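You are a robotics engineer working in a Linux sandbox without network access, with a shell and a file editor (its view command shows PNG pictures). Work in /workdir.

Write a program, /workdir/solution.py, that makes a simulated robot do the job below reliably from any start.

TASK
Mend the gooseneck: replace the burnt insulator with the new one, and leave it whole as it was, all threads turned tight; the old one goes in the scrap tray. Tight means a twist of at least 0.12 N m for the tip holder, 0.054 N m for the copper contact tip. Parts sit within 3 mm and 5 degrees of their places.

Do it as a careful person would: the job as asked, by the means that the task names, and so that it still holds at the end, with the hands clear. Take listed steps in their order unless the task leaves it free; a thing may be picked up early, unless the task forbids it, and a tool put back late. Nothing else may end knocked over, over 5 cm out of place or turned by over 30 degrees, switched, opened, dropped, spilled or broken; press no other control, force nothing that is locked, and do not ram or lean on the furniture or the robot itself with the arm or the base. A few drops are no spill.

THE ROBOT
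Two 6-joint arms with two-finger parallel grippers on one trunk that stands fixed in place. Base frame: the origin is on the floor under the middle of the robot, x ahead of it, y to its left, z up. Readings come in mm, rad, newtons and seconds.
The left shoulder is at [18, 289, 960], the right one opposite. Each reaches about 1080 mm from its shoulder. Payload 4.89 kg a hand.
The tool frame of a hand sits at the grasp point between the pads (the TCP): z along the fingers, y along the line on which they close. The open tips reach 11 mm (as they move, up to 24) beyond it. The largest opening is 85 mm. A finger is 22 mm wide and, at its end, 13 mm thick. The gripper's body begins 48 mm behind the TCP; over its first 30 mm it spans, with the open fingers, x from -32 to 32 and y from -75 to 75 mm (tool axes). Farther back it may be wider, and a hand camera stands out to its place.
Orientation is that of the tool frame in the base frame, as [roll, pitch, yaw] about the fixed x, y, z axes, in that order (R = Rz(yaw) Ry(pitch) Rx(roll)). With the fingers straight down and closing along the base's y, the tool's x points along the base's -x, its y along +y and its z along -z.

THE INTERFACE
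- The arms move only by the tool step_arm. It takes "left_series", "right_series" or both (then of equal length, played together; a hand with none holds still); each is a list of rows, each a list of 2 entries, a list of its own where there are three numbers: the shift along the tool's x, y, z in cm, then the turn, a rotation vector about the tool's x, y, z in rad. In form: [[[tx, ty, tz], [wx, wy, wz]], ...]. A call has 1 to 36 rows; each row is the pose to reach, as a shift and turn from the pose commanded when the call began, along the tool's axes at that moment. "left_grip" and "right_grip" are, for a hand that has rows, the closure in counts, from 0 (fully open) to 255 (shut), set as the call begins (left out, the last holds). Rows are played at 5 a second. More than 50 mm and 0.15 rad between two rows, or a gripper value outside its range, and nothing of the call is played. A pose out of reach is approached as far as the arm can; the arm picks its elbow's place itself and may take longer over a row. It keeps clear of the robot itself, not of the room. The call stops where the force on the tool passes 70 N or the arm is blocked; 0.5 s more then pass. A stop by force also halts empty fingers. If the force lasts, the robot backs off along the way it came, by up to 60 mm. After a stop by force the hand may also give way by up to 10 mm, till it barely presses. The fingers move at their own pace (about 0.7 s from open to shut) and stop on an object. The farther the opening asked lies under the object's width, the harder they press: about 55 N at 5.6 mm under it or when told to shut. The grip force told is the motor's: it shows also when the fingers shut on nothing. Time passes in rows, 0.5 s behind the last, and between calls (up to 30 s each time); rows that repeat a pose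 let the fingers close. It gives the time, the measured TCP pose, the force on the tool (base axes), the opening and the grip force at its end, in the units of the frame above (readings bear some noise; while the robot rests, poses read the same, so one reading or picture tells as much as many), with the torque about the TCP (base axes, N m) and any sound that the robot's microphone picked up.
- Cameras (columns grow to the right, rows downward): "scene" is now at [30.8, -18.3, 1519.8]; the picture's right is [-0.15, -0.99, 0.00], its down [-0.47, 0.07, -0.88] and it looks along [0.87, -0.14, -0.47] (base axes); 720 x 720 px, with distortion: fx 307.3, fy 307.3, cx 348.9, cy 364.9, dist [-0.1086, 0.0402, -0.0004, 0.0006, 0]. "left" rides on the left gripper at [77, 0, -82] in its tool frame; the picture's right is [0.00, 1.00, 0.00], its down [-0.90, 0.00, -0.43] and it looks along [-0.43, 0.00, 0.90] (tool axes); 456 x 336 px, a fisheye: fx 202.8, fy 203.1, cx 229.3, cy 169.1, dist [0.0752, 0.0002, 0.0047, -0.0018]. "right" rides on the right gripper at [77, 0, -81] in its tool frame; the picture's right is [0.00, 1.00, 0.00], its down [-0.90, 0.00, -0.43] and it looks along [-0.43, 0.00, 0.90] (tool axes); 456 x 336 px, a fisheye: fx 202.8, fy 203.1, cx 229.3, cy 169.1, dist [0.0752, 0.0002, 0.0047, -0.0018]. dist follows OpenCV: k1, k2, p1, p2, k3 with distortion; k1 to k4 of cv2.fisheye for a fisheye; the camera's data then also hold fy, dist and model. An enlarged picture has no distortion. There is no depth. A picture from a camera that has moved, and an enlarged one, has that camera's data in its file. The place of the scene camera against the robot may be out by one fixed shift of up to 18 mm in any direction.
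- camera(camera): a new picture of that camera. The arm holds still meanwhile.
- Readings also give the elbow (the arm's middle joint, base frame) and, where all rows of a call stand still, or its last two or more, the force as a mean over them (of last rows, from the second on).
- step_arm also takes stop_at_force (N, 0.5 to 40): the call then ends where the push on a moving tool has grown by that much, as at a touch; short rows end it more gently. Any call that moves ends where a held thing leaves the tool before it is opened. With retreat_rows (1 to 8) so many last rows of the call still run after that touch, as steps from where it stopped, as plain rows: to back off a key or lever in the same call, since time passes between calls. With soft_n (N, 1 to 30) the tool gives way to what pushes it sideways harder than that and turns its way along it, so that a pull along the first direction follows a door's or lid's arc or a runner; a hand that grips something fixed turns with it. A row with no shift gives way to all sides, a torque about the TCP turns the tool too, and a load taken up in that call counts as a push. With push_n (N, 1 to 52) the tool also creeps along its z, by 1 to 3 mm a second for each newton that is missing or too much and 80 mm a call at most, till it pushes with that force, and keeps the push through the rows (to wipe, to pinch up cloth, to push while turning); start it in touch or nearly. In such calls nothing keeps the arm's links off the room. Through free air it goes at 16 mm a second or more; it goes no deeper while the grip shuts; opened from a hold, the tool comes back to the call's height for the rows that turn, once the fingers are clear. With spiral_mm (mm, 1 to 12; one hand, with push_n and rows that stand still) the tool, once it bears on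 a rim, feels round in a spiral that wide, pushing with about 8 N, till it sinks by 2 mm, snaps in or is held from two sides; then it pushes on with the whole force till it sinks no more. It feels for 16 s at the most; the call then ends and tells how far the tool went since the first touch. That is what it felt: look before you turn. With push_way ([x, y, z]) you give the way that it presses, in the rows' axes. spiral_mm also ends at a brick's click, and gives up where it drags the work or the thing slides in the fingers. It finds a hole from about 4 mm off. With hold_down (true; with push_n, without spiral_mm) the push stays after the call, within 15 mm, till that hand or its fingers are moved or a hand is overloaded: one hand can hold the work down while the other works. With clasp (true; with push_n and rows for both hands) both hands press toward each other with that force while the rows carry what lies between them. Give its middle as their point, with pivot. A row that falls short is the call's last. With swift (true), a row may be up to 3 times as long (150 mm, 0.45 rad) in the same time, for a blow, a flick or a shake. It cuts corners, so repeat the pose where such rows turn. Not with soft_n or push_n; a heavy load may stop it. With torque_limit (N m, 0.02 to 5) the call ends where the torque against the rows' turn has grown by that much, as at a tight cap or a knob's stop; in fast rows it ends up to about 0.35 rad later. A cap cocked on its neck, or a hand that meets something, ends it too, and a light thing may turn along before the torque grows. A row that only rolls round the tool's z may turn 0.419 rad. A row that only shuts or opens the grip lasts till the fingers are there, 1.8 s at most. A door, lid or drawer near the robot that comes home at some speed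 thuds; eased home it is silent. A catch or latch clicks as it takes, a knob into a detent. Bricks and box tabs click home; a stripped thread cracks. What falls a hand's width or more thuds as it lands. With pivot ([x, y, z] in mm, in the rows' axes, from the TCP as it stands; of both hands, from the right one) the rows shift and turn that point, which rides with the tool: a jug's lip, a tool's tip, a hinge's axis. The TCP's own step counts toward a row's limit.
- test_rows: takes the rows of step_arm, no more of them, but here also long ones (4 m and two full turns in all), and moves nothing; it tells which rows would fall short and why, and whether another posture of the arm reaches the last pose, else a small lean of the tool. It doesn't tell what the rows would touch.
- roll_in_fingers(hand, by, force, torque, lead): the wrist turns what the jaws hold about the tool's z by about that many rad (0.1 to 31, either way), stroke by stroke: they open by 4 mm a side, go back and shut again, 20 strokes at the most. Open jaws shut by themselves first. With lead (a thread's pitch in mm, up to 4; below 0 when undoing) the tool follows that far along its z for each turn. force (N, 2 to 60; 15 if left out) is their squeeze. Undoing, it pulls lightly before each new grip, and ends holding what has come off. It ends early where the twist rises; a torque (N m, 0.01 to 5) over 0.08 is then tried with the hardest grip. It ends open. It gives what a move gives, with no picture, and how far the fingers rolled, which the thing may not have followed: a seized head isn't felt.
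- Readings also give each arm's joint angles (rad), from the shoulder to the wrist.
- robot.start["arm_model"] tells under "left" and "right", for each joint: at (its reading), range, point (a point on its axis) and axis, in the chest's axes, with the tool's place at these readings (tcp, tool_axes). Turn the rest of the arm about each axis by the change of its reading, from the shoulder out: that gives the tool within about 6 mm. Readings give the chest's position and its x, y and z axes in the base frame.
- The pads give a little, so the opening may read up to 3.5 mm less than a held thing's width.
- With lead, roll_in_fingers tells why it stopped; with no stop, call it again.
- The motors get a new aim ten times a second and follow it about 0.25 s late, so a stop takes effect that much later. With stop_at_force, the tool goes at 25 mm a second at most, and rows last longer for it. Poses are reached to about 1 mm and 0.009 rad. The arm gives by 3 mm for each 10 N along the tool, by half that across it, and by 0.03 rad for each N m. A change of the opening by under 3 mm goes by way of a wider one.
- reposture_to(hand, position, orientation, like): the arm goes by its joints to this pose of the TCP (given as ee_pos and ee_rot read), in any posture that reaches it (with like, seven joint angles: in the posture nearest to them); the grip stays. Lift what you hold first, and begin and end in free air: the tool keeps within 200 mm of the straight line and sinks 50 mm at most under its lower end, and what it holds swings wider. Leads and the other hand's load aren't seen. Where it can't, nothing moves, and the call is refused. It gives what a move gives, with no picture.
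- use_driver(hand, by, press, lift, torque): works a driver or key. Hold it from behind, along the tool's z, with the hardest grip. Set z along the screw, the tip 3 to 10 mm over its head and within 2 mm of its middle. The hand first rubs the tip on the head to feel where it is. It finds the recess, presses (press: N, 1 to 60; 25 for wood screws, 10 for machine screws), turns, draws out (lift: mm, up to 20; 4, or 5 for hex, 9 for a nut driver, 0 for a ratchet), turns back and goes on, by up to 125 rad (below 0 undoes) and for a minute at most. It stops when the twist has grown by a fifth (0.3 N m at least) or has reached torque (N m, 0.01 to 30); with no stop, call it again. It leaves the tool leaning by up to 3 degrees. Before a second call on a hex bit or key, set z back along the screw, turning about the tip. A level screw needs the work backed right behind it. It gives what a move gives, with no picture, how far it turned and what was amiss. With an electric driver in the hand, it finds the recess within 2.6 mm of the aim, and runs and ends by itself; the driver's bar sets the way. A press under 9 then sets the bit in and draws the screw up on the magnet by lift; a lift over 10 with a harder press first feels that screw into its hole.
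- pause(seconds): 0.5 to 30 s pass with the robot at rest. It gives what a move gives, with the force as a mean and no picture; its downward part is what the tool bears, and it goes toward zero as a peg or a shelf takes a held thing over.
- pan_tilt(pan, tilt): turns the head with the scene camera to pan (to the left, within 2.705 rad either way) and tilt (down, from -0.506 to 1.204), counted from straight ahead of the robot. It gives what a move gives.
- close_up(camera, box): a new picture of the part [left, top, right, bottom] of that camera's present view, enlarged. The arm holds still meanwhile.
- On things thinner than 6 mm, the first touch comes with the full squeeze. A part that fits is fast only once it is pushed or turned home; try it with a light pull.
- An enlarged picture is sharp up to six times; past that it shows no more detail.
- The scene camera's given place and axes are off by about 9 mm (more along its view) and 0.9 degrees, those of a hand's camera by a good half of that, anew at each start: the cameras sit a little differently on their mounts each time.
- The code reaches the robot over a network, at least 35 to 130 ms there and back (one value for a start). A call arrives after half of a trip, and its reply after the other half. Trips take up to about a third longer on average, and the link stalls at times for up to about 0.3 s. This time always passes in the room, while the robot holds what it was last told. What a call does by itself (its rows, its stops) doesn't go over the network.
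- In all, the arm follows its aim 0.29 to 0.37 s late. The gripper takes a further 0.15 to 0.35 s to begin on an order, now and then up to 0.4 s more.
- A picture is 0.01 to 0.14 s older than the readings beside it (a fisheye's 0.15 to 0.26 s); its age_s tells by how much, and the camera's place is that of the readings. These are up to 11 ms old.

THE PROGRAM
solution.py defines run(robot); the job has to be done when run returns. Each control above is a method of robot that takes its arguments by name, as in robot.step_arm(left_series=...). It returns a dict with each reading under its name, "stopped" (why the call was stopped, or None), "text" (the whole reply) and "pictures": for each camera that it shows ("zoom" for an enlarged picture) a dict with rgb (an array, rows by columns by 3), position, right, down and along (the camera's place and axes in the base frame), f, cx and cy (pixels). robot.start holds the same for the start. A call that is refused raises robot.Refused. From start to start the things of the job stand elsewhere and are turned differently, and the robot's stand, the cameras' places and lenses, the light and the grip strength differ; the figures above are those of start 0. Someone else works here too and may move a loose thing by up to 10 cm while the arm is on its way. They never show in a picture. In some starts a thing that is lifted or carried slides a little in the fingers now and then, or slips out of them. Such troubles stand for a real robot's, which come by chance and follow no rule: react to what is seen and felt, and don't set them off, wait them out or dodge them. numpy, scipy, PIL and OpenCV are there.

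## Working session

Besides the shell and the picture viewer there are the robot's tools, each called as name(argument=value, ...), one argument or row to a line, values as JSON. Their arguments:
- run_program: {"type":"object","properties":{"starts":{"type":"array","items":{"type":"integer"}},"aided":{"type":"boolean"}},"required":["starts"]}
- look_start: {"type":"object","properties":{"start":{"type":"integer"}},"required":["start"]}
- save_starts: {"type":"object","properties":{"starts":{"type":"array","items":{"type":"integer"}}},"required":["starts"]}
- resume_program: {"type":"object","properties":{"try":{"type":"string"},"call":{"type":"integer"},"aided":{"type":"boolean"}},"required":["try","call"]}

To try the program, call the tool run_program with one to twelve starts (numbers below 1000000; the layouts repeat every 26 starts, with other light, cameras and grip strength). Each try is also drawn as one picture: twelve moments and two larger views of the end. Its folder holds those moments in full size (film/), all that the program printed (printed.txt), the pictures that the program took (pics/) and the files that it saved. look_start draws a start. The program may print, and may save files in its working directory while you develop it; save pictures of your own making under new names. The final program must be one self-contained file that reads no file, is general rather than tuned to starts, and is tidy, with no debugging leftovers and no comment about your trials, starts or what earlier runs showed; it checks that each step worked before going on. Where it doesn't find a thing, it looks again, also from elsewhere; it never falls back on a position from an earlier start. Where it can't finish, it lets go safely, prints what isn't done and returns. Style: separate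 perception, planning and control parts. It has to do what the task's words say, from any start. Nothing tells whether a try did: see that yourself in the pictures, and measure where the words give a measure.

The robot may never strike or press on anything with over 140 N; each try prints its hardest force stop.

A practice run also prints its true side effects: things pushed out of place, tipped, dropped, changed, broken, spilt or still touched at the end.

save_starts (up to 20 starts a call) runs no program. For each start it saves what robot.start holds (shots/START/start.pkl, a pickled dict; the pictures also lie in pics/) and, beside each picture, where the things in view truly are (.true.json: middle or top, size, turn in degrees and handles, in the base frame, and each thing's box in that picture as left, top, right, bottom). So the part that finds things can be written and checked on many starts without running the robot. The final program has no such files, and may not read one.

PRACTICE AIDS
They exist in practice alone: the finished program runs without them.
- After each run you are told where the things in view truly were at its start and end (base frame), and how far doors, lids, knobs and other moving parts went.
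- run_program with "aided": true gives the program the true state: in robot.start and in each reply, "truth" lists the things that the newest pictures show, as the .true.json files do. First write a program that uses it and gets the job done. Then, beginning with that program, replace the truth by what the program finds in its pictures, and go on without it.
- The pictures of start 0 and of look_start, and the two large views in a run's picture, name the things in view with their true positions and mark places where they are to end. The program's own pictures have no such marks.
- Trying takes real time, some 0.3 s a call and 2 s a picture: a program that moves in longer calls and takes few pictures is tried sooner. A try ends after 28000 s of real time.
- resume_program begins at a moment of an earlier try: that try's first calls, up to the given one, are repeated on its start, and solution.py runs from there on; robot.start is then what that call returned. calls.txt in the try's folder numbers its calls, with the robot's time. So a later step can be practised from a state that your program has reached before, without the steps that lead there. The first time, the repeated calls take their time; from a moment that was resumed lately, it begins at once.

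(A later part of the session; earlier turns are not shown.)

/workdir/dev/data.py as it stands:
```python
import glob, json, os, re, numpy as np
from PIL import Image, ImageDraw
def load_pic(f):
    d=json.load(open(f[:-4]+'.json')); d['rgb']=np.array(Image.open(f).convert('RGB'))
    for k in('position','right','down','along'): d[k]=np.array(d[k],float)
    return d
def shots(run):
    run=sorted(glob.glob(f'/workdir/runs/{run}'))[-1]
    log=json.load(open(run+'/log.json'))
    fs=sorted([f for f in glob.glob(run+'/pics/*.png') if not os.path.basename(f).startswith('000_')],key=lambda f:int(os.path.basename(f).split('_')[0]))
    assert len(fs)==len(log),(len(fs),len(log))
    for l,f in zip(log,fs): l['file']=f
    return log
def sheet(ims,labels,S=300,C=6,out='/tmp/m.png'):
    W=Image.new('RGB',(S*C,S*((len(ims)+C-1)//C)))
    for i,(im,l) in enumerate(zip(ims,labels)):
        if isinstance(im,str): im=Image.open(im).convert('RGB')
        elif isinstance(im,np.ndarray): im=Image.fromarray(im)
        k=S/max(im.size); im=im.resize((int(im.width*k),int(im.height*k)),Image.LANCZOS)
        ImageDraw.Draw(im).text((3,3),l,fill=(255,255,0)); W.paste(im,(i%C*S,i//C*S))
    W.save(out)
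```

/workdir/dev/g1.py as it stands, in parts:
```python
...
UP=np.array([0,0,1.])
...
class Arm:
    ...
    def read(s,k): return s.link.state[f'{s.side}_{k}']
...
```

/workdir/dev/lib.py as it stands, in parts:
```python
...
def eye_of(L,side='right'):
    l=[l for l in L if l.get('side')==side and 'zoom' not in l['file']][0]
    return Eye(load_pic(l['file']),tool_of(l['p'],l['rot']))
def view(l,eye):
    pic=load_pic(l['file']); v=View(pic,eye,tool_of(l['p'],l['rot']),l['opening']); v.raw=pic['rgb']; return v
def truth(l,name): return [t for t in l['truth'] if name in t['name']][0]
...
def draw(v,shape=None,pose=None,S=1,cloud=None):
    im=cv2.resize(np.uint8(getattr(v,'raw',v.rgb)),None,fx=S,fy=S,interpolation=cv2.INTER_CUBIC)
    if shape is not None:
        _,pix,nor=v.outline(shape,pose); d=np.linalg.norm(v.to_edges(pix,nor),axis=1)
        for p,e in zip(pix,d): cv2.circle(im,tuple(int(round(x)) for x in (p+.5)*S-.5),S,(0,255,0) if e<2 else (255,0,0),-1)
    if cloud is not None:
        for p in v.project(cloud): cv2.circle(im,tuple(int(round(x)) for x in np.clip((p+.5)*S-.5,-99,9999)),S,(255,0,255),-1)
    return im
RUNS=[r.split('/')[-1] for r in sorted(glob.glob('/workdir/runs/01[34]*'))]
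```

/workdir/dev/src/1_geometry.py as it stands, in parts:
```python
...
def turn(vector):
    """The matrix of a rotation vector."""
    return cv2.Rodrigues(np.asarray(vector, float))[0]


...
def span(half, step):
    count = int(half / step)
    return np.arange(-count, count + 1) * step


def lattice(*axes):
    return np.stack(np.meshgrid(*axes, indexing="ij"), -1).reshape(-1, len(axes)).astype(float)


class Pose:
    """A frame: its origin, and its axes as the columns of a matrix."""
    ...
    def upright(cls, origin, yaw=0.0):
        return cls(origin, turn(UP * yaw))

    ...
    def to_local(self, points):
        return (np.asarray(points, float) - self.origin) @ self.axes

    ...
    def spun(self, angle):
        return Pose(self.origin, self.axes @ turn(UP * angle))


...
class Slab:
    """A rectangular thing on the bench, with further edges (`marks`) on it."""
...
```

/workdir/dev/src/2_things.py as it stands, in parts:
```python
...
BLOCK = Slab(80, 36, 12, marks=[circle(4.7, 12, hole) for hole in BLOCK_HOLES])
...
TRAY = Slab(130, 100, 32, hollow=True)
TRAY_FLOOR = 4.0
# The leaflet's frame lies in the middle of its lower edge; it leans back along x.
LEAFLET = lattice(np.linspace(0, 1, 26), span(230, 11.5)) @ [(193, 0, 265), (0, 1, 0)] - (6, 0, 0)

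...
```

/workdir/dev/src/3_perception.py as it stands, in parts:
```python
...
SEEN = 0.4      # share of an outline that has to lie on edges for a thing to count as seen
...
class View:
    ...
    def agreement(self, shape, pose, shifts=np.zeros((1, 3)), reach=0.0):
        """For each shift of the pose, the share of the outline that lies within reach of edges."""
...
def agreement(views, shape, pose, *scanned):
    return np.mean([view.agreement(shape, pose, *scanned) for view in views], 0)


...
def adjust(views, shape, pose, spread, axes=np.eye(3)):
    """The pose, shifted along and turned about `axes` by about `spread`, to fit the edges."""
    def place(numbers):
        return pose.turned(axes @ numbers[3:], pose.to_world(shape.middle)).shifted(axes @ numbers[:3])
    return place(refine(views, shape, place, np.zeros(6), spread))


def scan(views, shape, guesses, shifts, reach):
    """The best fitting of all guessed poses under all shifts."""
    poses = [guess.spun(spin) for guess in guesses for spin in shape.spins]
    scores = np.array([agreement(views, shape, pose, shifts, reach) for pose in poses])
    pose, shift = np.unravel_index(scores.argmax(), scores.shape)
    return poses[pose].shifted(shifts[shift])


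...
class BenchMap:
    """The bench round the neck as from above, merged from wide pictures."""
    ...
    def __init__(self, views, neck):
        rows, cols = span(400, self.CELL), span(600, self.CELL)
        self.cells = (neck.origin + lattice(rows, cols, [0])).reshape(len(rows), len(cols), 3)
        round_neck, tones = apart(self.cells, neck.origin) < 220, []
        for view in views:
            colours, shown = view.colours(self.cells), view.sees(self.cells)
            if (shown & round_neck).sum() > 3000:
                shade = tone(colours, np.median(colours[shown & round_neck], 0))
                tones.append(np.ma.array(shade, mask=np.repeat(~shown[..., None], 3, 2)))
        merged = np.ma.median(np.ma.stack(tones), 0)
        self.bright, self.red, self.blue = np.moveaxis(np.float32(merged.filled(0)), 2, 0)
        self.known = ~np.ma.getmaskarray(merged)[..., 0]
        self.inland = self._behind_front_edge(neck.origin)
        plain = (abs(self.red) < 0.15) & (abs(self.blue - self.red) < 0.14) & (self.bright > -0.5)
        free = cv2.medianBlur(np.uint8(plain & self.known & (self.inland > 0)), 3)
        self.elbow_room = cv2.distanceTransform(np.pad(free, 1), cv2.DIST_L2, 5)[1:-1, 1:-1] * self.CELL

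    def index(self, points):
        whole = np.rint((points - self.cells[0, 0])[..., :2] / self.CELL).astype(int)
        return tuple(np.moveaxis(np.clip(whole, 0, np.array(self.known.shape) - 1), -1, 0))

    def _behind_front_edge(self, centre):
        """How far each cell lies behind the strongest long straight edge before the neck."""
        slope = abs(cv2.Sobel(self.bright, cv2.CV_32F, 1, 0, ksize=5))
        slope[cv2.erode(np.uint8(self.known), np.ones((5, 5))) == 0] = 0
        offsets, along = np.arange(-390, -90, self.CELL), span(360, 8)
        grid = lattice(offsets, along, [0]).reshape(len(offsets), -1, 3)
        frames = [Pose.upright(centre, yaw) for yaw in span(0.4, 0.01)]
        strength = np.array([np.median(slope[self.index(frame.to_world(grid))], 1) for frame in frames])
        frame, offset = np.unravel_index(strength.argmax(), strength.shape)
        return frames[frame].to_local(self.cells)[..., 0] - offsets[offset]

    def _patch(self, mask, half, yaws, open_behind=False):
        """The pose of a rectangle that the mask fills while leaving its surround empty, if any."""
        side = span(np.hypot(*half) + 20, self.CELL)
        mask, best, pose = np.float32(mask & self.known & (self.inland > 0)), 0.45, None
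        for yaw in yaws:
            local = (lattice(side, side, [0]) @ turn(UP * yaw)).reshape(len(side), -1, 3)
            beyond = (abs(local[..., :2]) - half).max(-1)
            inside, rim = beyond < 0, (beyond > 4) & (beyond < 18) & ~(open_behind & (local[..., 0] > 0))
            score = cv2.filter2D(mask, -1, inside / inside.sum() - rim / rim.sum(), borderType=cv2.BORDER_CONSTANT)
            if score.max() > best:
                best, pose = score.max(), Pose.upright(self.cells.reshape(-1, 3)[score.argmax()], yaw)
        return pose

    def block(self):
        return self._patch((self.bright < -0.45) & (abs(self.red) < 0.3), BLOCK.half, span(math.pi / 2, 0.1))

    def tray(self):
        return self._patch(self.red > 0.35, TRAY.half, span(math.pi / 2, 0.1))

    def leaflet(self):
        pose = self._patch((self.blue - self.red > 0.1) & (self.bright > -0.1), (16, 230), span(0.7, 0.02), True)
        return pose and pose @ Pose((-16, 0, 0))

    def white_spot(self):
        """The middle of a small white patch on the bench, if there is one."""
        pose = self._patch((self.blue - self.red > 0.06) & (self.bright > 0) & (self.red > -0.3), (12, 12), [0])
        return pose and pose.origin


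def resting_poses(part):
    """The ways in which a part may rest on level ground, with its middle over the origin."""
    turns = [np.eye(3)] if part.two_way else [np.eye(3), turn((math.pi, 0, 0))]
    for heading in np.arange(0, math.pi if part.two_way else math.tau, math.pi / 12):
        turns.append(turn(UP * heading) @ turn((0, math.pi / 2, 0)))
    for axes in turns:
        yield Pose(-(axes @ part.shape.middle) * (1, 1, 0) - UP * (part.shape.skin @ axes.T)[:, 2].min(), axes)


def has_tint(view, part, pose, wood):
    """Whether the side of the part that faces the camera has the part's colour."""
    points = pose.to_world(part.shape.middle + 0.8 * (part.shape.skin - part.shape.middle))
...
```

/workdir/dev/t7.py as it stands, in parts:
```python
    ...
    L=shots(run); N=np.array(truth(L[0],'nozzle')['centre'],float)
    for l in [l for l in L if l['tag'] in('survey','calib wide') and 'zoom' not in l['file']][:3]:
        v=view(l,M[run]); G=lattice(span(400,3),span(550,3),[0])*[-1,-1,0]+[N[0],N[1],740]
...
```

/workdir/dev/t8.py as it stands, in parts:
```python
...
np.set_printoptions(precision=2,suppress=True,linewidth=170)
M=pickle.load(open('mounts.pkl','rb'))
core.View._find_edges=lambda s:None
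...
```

View /tmp/m.png

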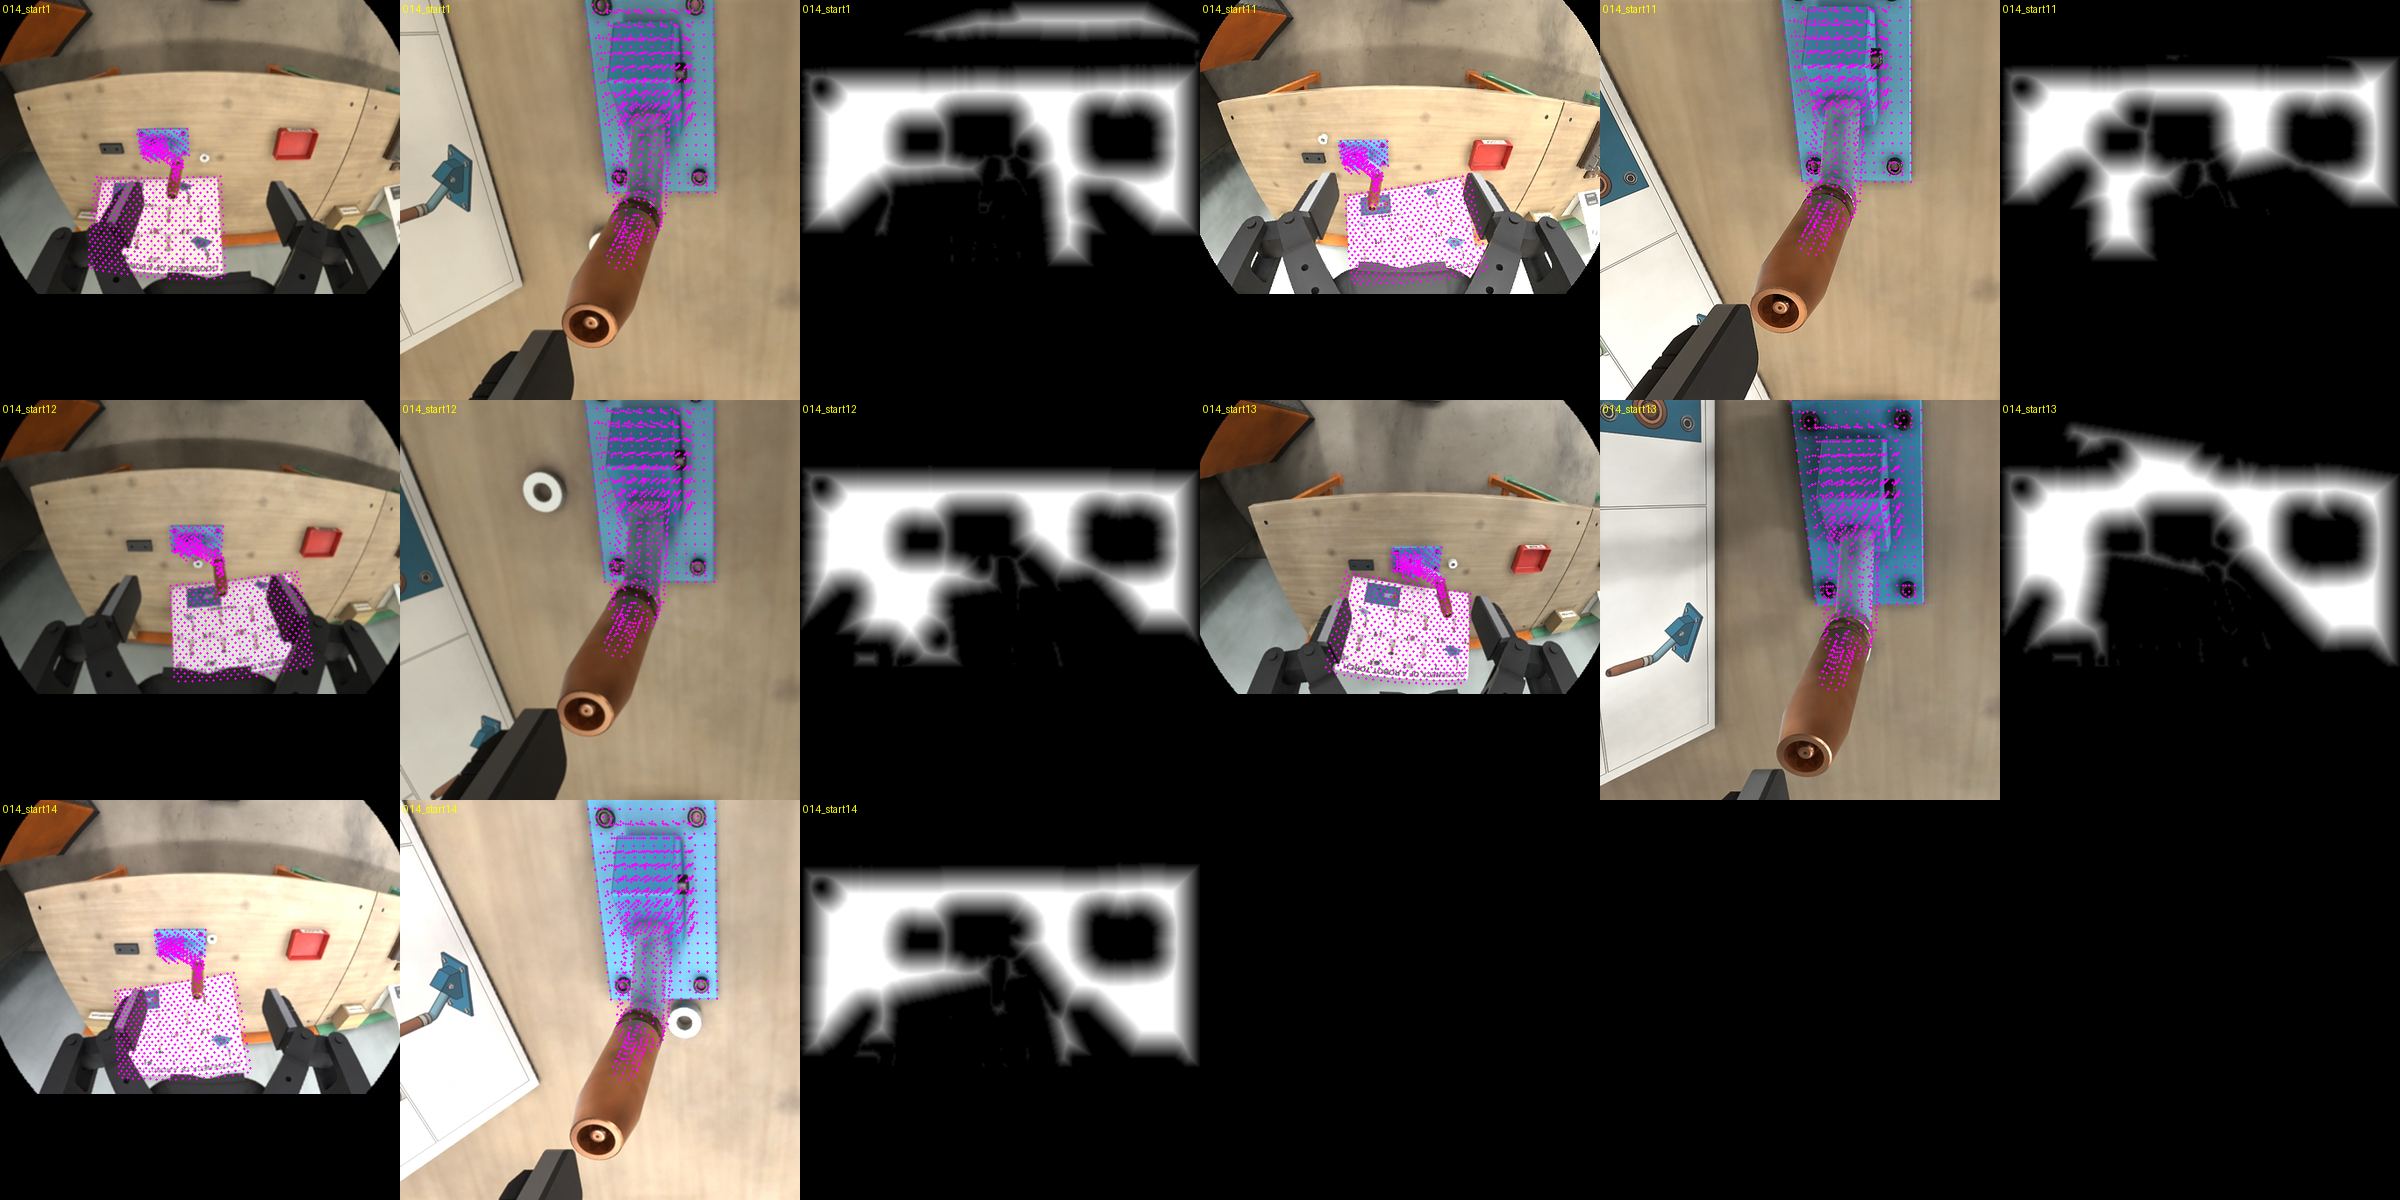

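```bash
cd /workdir/dev; python3 - <<'EOF'
import re
p='src/3_perception.py'; s=open(p).read()
a=s.index('    def _behind_front_edge'); b=s.index('    def _patch')
s=s[:a]+s[b:]
s=s.replace('''        self.inland = self._behind_front_edge(neck.origin)
        plain = (abs(self.red) < 0.15) & (abs(self.blue - self.red) < 0.14) & (self.bright > -0.5)
        free = cv2.medianBlur(np.uint8(plain & self.known & (self.inland > 0)), 3)
''','''        edges = [Pose.upright(neck.origin, yaw) for yaw in span(0.4, 0.02)]
        edge = scan(views, BENCH_EDGE, edges, lattice(np.arange(-390, -90, 2), [0], [0]), 8)
        self.inland = edge.to_local(self.cells)[..., 0]
        self.plain = (abs(self.red) < 0.15) & (abs(self.blue - self.red) < 0.14) & (self.bright > -0.5)
        free = cv2.medianBlur(np.uint8(self.plain & self.known & (self.inland > 0)), 3)
''')
a=s.index('    def _patch'); b=s.index('def resting_poses')
s=s[:a]+'''    def _patch(self, mask, half, yaws, open_behind=False):
        """The pose of a rectangle that the mask fills, with plain bench round it; None if there is none."""
        side = span(np.hypot(*half) + 20, self.CELL)
        mask, best, pose = np.float32(mask & self.known & (self.inland > 0)), 0.25, None
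        for yaw in yaws:
            local = (lattice(side, side, [0]) @ turn(UP * yaw)).reshape(len(side), -1, 3)
            beyond = (abs(local[..., :2]) - half).max(-1)
            inside, rim = beyond < 0, (beyond > 4) & (beyond < 18) & ~(open_behind & (local[..., 0] > 0))
            score = (cv2.filter2D(mask, -1, inside / inside.sum())
                     * cv2.filter2D(np.float32(self.plain) * (1 - mask), -1, rim / rim.sum()))
            if score.max() > best:
                best, pose = score.max(), Pose.upright(self.cells.reshape(-1, 3)[score.argmax()], yaw)
        return pose

    def block(self):
        return self._patch((self.bright < -0.45) & (abs(self.red) < 0.3), BLOCK.half, span(math.pi / 2, 0.1))

    def tray(self):
        return self._patch(self.red > 0.35, TRAY.half, span(math.pi / 2, 0.1))

    def leaflet(self):
        pose = self._patch(self._white(), (16, 230), span(0.7, 0.02), open_behind=True)
        return pose and pose @ Pose((-16, 0, 0))

    def white_spot(self):
        return self._patch(self._white(), (14, 14), [0])

    def _white(self):
        return (self.blue - self.red > 0.08) & (self.bright > -0.1) & (self.red > -0.3)


def find_fixture(views, shape, guess, distance):
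    """The pose of a flat thing on the bench within some distance of a guess, or None."""
    side = span(distance, 3)
    pose = scan(views, shape, [guess.spun(yaw) for yaw in span(0.5, 0.05)], lattice(side, side, [0]), 5)
    pose = adjust(views, shape, pose, (3, 3, 0.2, 1e-4, 1e-4, 0.05))
    return pose if agreement(views, shape, pose)[0] > SEEN * 0.75 else None


'''+s[b:]
open(p,'w').write(s)
p='src/2_things.py'; s=open(p).read()
s=s.replace("TRAY_FLOOR = 4.0\n","TRAY_FLOOR = 4.0\nBENCH_EDGE = Slab(0, 800, 0)\n")
open(p,'w').write(s)
EOF
cat > u2.py <<'EOF'
from lib import *
M=pickle.load(open('mounts.pkl','rb'))
ims=[];lab=[]
for run in RUNS:
    L=shots(run); eye=eye_of(L); N=np.r_[truth(L[0],'nozzle')['centre'][:2],740]; eye.error=M[run]; neck=Pose.upright(N,-math.pi/2)
    V=[view(l,eye) for l in L if l['tag'] in('survey','calib wide') and 'zoom' not in l['file']]; t1=time.time()
    m=BenchMap(V,neck); b,tr,lf,w=m.block(),m.tray(),m.leaflet(),m.white_spot()
    f=lambda p: None if p is None else (p.origin[:2]-N[:2],round(p.yaw,2))
    print(run,'block',f(b),'tray',f(tr),'leaf',f(lf),'white',None if w is None else w.origin-truth(L[0],'new')['centre'],'front',round(m.inland[100,150]),round(m.inland[100,0]),round(time.time()-t1,1))
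    print('      ',b and f(find_fixture(V,BLOCK,b,20)),tr and f(find_fixture(V,TRAY,tr,50)),[f(find_fixture([view(l,eye)],BLOCK,b,20)) for l in L if l['tag']=='block'])
    ims+= [np.uint8(np.clip(m.elbow_room*3,0,255))[...,None].repeat(3,2)]; lab+=[run]
sheet(ims,lab,380,5)
EOF
python3 u2.py
```

```text
013_start0 block (array([  20., -236.]), -1.5) tray (array([ 12., 336.]), 0.1) leaf (array([244.  , -35.68]), -0.02) white [ 1. -1. -7.] front 200 200 16.2
       (array([  19.88, -230.19]), -1.57) None [(array([  18.89, -230.09]), -1.57)]
013_start15 block (array([  24., -236.]), -1.5) tray (array([  8., 416.]), -0.1) leaf (array([164.81,  17.03]), -0.32) white [-1. -3. -7.] front 200 200 15.5
       (array([  19.62, -230.17]), -1.57) None [(array([  19.55, -230.08]), -1.57)]
013_start16 block (array([  24., -236.]), -1.5) tray (array([ 16., 412.]), 0.1) leaf (array([120.03, -11.04]), -0.06) white [-3. -3. -7.] front 200 200 14.9
       (array([  20.89, -229.91]), -1.57) (array([ 13.57, 363.41]), -0.01) []
013_start18 block (array([  24., -236.]), -1.5) tray (array([  8., 412.]), 0.1) leaf (array([116.  ,  12.32]), -0.02) white [ 0. -2. -7.] front 200 200 14.2
       (array([  19.83, -229.56]), -1.57) None [(array([  20.13, -229.93]), -1.57)]
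013_start2 block (array([  20., -236.]), 1.5) tray (array([  4., 412.]), 0.1) leaf (array([144.05, 138.72]), 0.08) white [  3. -12.  -7.] front 200 200 13.4
       (array([  19.96, -230.63]), 1.58) None [(array([  19.27, -230.23]), 1.57)]
013_start20 block (array([  24., -236.]), -1.5) tray (array([ 16., 416.]), 0.1) leaf (array([ 80., -16.]), 0.0) white [416. -99.  -7.] front 200 200 13.7
       (array([  19.6 , -229.54]), -1.57) None [(array([  19.55, -230.06]), -1.57)]
013_start21 block (array([  24., -236.]), -1.5) tray (array([ 12., 336.]), 0.1) leaf (array([184.03, -76.96]), 0.06) white [ 0. -4. -7.] front 200 200 11.8
       (array([  19.87, -229.67]), -1.57) (array([ 14.36, 333.92]), 0.03) [(array([  19.37, -230.11]), -1.57)]
013_start23 block (array([  24., -236.]), 1.5) tray (array([ 12., 336.]), 0.1) leaf (array([116.05,  86.72]), 0.08) white [ 3. -7. -7.] front 202 202 10.3
       (array([  19.  , -229.81]), 1.57) (array([ 15.85, 335.11]), 0.01) [(array([  19.25, -229.87]), 1.57)]
013_start3 block (array([  20., -236.]), -1.5) tray (array([  8., 412.]), 0.1) leaf (array([192.71, -15.27]), -0.3) white [-1. -1. -7.] front 200 200 9.8
       (array([  19.16, -229.87]), -1.57) None [(array([  20.03, -229.94]), -1.57)]
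013_start5 block (array([  24., -236.]), -1.5) tray (array([ 12., 336.]), 0.1) leaf (array([204.39, -16.51]), -0.22) white [ 5. -9. -7.] front 198 198 10.2
       (array([  21.07, -230.06]), -1.57) None [(array([  19.73, -230.17]), -1.56)]
013_start7 block (array([  20., -236.]), -1.5) tray (array([  4., 408.]), 0.1) leaf (array([172.01, -36.64]), 0.04) white [ 1. -4. -7.] front 200 200 8.9
       (array([  20.02, -230.13]), -1.57) None [(array([  19.58, -230.4 ]), -1.57)]
013_start8 block (array([  20., -232.]), 1.5) tray (array([ 12., 416.]), -0.1) leaf (array([184.08, 134.4 ]), 0.1) white [-2. -1. -7.] front 202 202 10.3
       (array([  18.12, -230.28]), 1.57) None [(array([  19.57, -229.92]), 1.57)]
014_start1 block (array([  20., -232.]), 1.5) tray (array([ 12., 336.]), 0.1) leaf (array([ 144., -112.]), 0.0) white [ 6.  1. -7.] front 202 202 5.0
       (array([  17.94, -230.03]), 1.57) (array([-20.01, 335.33]), -0.0) []
014_start11 block (array([  24., -236.]), -1.5) tray (array([ 12., 336.]), 0.0) leaf (array([152.39,  56.51]), 0.22) white [ 4. -3. -7.] front 206 206 5.6
       (array([  19.1 , -230.09]), -1.58) (array([ 14.35, 335.23]), 0.01) []
014_start12 block (array([  20., -232.]), -1.5) tray (array([ 12., 336.]), 0.1) leaf (array([164.16,  65.77]), 0.14) white [11.  2. -7.] front 202 202 5.3
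       (array([  18.04, -229.95]), -1.56) (array([ 14.7 , 333.85]), 0.01) []
014_start13 block (array([  24., -232.]), 1.5) tray (array([ 16., 332.]), 0.0) leaf (array([ 104.39, -104.51]), -0.22) white [ 4.  7. -7.] front 206 206 4.3
       (array([  18.41, -229.72]), 1.56) (array([ 16.41, 334.38]), 0.01) []
014_start14 block (array([  20., -232.]), 1.5) tray (array([ 12., 336.]), 0.1) leaf (array([-184.,  600.]), 0.0) white [-155.  161.   -7.] front 202 202 4.9
       (array([  17.79, -229.7 ]), 1.56) (array([ 13.01, 336.17]), 0.04) []
014_start24 block (array([  24., -232.]), 1.5) tray (array([ 12., 336.]), 0.0) leaf (array([200.01,  63.36]), 0.04) white [ 5.  0. -7.] front 204 204 5.0
       (array([  18.65, -230.27]), 1.58) (array([ 16.21, 335.5 ]), 0.01) []
014_start9 block (array([  24., -232.]), -1.5) tray (array([-40., 108.]), -1.3) leaf (array([ 376., -600.]), 0.0) white [ 6. -4. -7.] front 204 204 5.0
       (array([  19.3 , -230.93]), -1.56) (array([-39.85, 107.96]), -1.29) []
```

View /tmp/m.png

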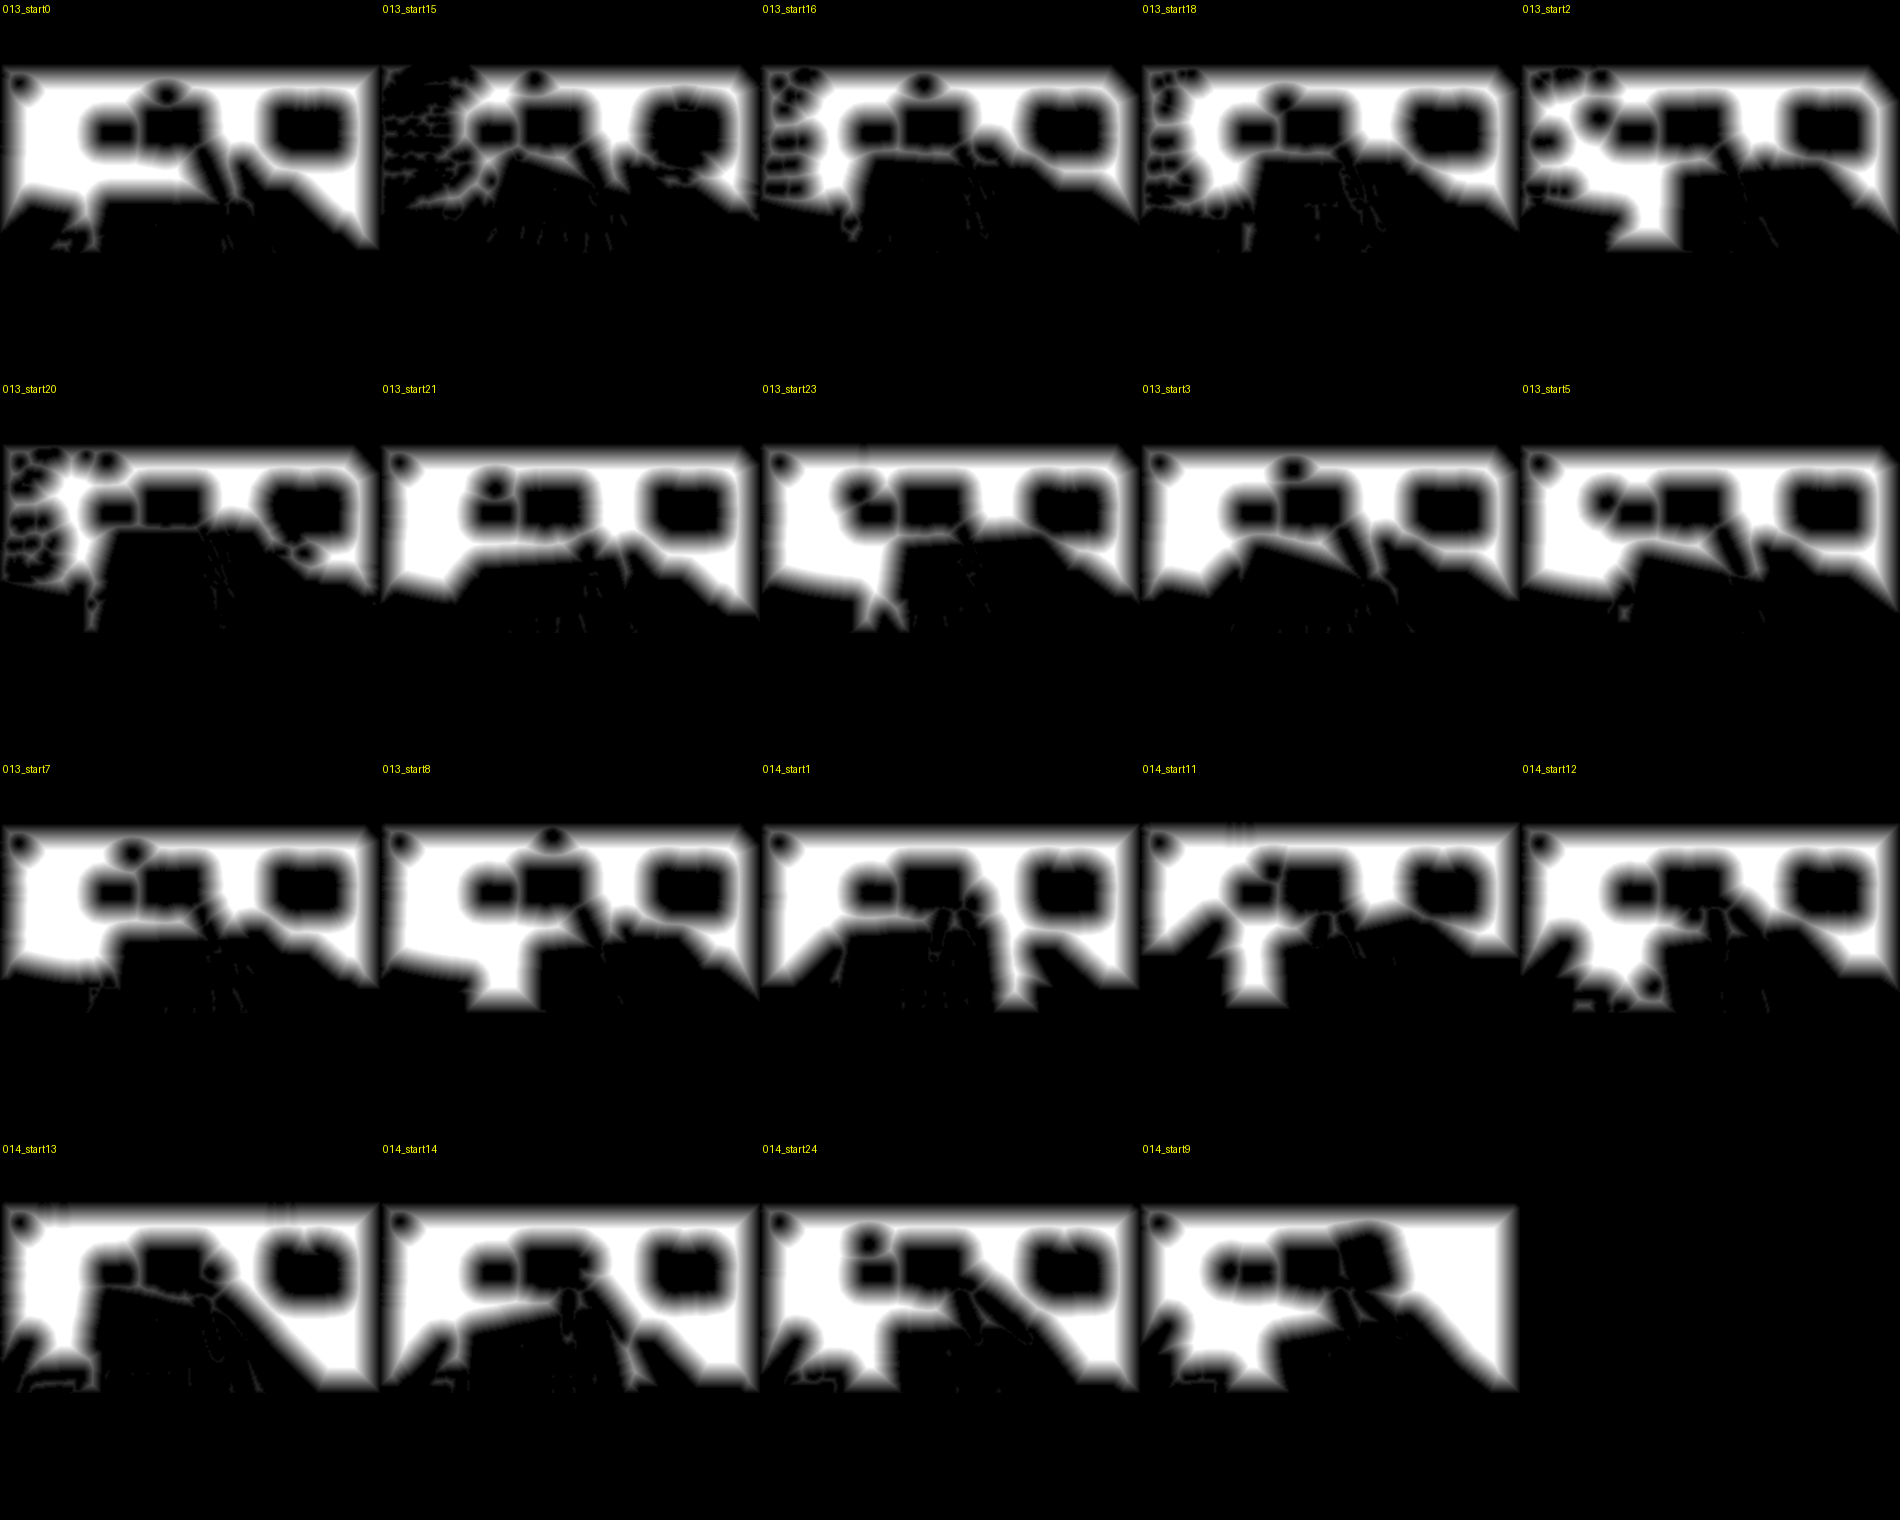

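```bash
cd /workdir/dev; python3 - <<'EOF'
p='src/3_perception.py'; s=open(p).read()
s=s.replace('''            score = (cv2.filter2D(mask, -1, inside / inside.sum())
                     * cv2.filter2D(np.float32(self.plain) * (1 - mask), -1, rim / rim.sum()))
''','''            filled, clear = (cv2.filter2D(image, -1, kernel / kernel.sum(), borderType=cv2.BORDER_CONSTANT)
                             for image, kernel in ((mask, inside), (self.plain * (1 - mask), rim)))
            score = filled * clear
''')
s=s.replace("(abs(self.red) < 0.15) & (abs(self.blue - self.red) < 0.14)","(abs(self.red) < 0.2) & (abs(self.blue - self.red) < 0.22)")
s=s.replace("self._patch((self.bright < -0.45) & (abs(self.red) < 0.3), BLOCK.half, span(math.pi / 2, 0.1))","self._patch((self.bright < -0.45) & (abs(self.red) < 0.3), BLOCK.half + 4, span(math.pi / 2, 0.1))")
s=s.replace("self._patch(self.red > 0.35, TRAY.half, span(math.pi / 2, 0.1))","self._patch(self.red > 0.35, (75, 75), [0])")
s=s.replace("for yaw in span(0.5, 0.05)], lattice(side, side, [0]), 5)","for yaw in span(math.pi / 2, 0.06)], lattice(side, side, [0]), 6)")
s=s.replace("side = span(distance, 3)","side = span(distance, 4)")
open(p,'w').write(s)
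EOF
cat > u3.py <<'EOF'
from lib import *
M=pickle.load(open('mounts.pkl','rb'))
ims=[];lab=[]
for run in ['014_start9','014_start14','014_start1','013_start0','013_start15','013_start20']:
    L=shots(run); eye=eye_of(L); N=np.r_[truth(L[0],'nozzle')['centre'][:2],740]; eye.error=M[run]; neck=Pose.upright(N,-math.pi/2)
    V=[view(l,eye) for l in L if l['tag'] in('survey','calib wide') and 'zoom' not in l['file']][:2]; t1=time.time()
    m=BenchMap(V,neck); b,tr,lf,w=m.block(),m.tray(),m.leaflet(),m.white_spot()
    f=lambda p: None if p is None else (p.origin[:2]-N[:2],round(p.yaw,2))
    T=truth(L[0],'scrap'); tp=Pose.upright(np.r_[T['top'][:2],740],math.radians(T['yaw']))
    print(run,'block',f(b),'tray',f(tr),f(tp),'leaf',f(lf),'white',None if w is None else w.origin-truth(L[0],'new')['centre'],round(time.time()-t1,1))
    ft=find_fixture(V,TRAY,tr,50); print('    ',f(ft),agreement(V,TRAY,tp))
    if run=='014_start9':
        for i in (1,3,4,6): ims.append(draw(view(L[i],eye),TRAY,tp,2)); lab.append(run)
    for l in L:
        if l['tag']=='tray':
            e=eye_of(L,'left'); v=view(l,e); p=find_fixture([v],TRAY,tp,30); print('left',f(p),p and v.agreement(TRAY,p)); ims.append(draw(v,TRAY,p or tp,2)); lab.append(run)
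sheet(ims,lab,600,3)
EOF
python3 u3.py
```

```text
014_start9 block (array([  24., -232.]), -1.5) tray (array([-12., 120.]), 0.0) (array([-21.,  98.]), -2.86) leaf (array([196.39,  56.51]), 0.22) white [ 6. -4. -7.] 4.6
     (array([-23.19,  95.9 ]), 0.29) [0.68]
014_start14 block (array([  20., -232.]), 1.5) tray (array([  0., 372.]), 0.0) (array([  0., 350.]), -1.57) leaf (array([ 172.39, -107.49]), 0.22) white [-155.  161.   -7.] 5.5
     (array([ -2.45, 349.35]), -1.56) [0.62]
014_start1 block (array([  20., -236.]), 1.5) tray (array([  0., 368.]), 0.0) (array([  0., 350.]), -1.57) leaf (array([144.03, -92.96]), 0.06) white [ 6.  1. -7.] 5.7
     (array([ -2.79, 348.93]), -1.56) [0.61]
013_start0 block (array([  24., -232.]), -1.5) tray (array([ -4., 384.]), 0.0) (array([  0., 350.]), -1.57) leaf (array([ 240., -176.]), 0.0) white [ 1. -1. -7.] 5.9
     (array([ -4.02, 346.76]), 1.59) [0.4]
left (array([ -3.16, 358.56]), -1.56) [0.48]
013_start15 block (array([  24., -232.]), 1.5) tray (array([ -4., 384.]), 0.0) (array([  0., 350.]), -1.57) leaf (array([ 104.81, -166.97]), -0.32) white [-1. -3. -7.] 6.0
     (array([ -1.48, 346.04]), 1.57) [0.58]
013_start20 block (array([  24., -232.]), -1.5) tray (array([ -4., 384.]), 0.0) (array([  0., 350.]), -1.57) leaf (array([ 80., -16.]), 0.0) white [ 0. -7. -7.] 5.8
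     (array([ -2.2 , 347.88]), 1.58) [0.5]
```

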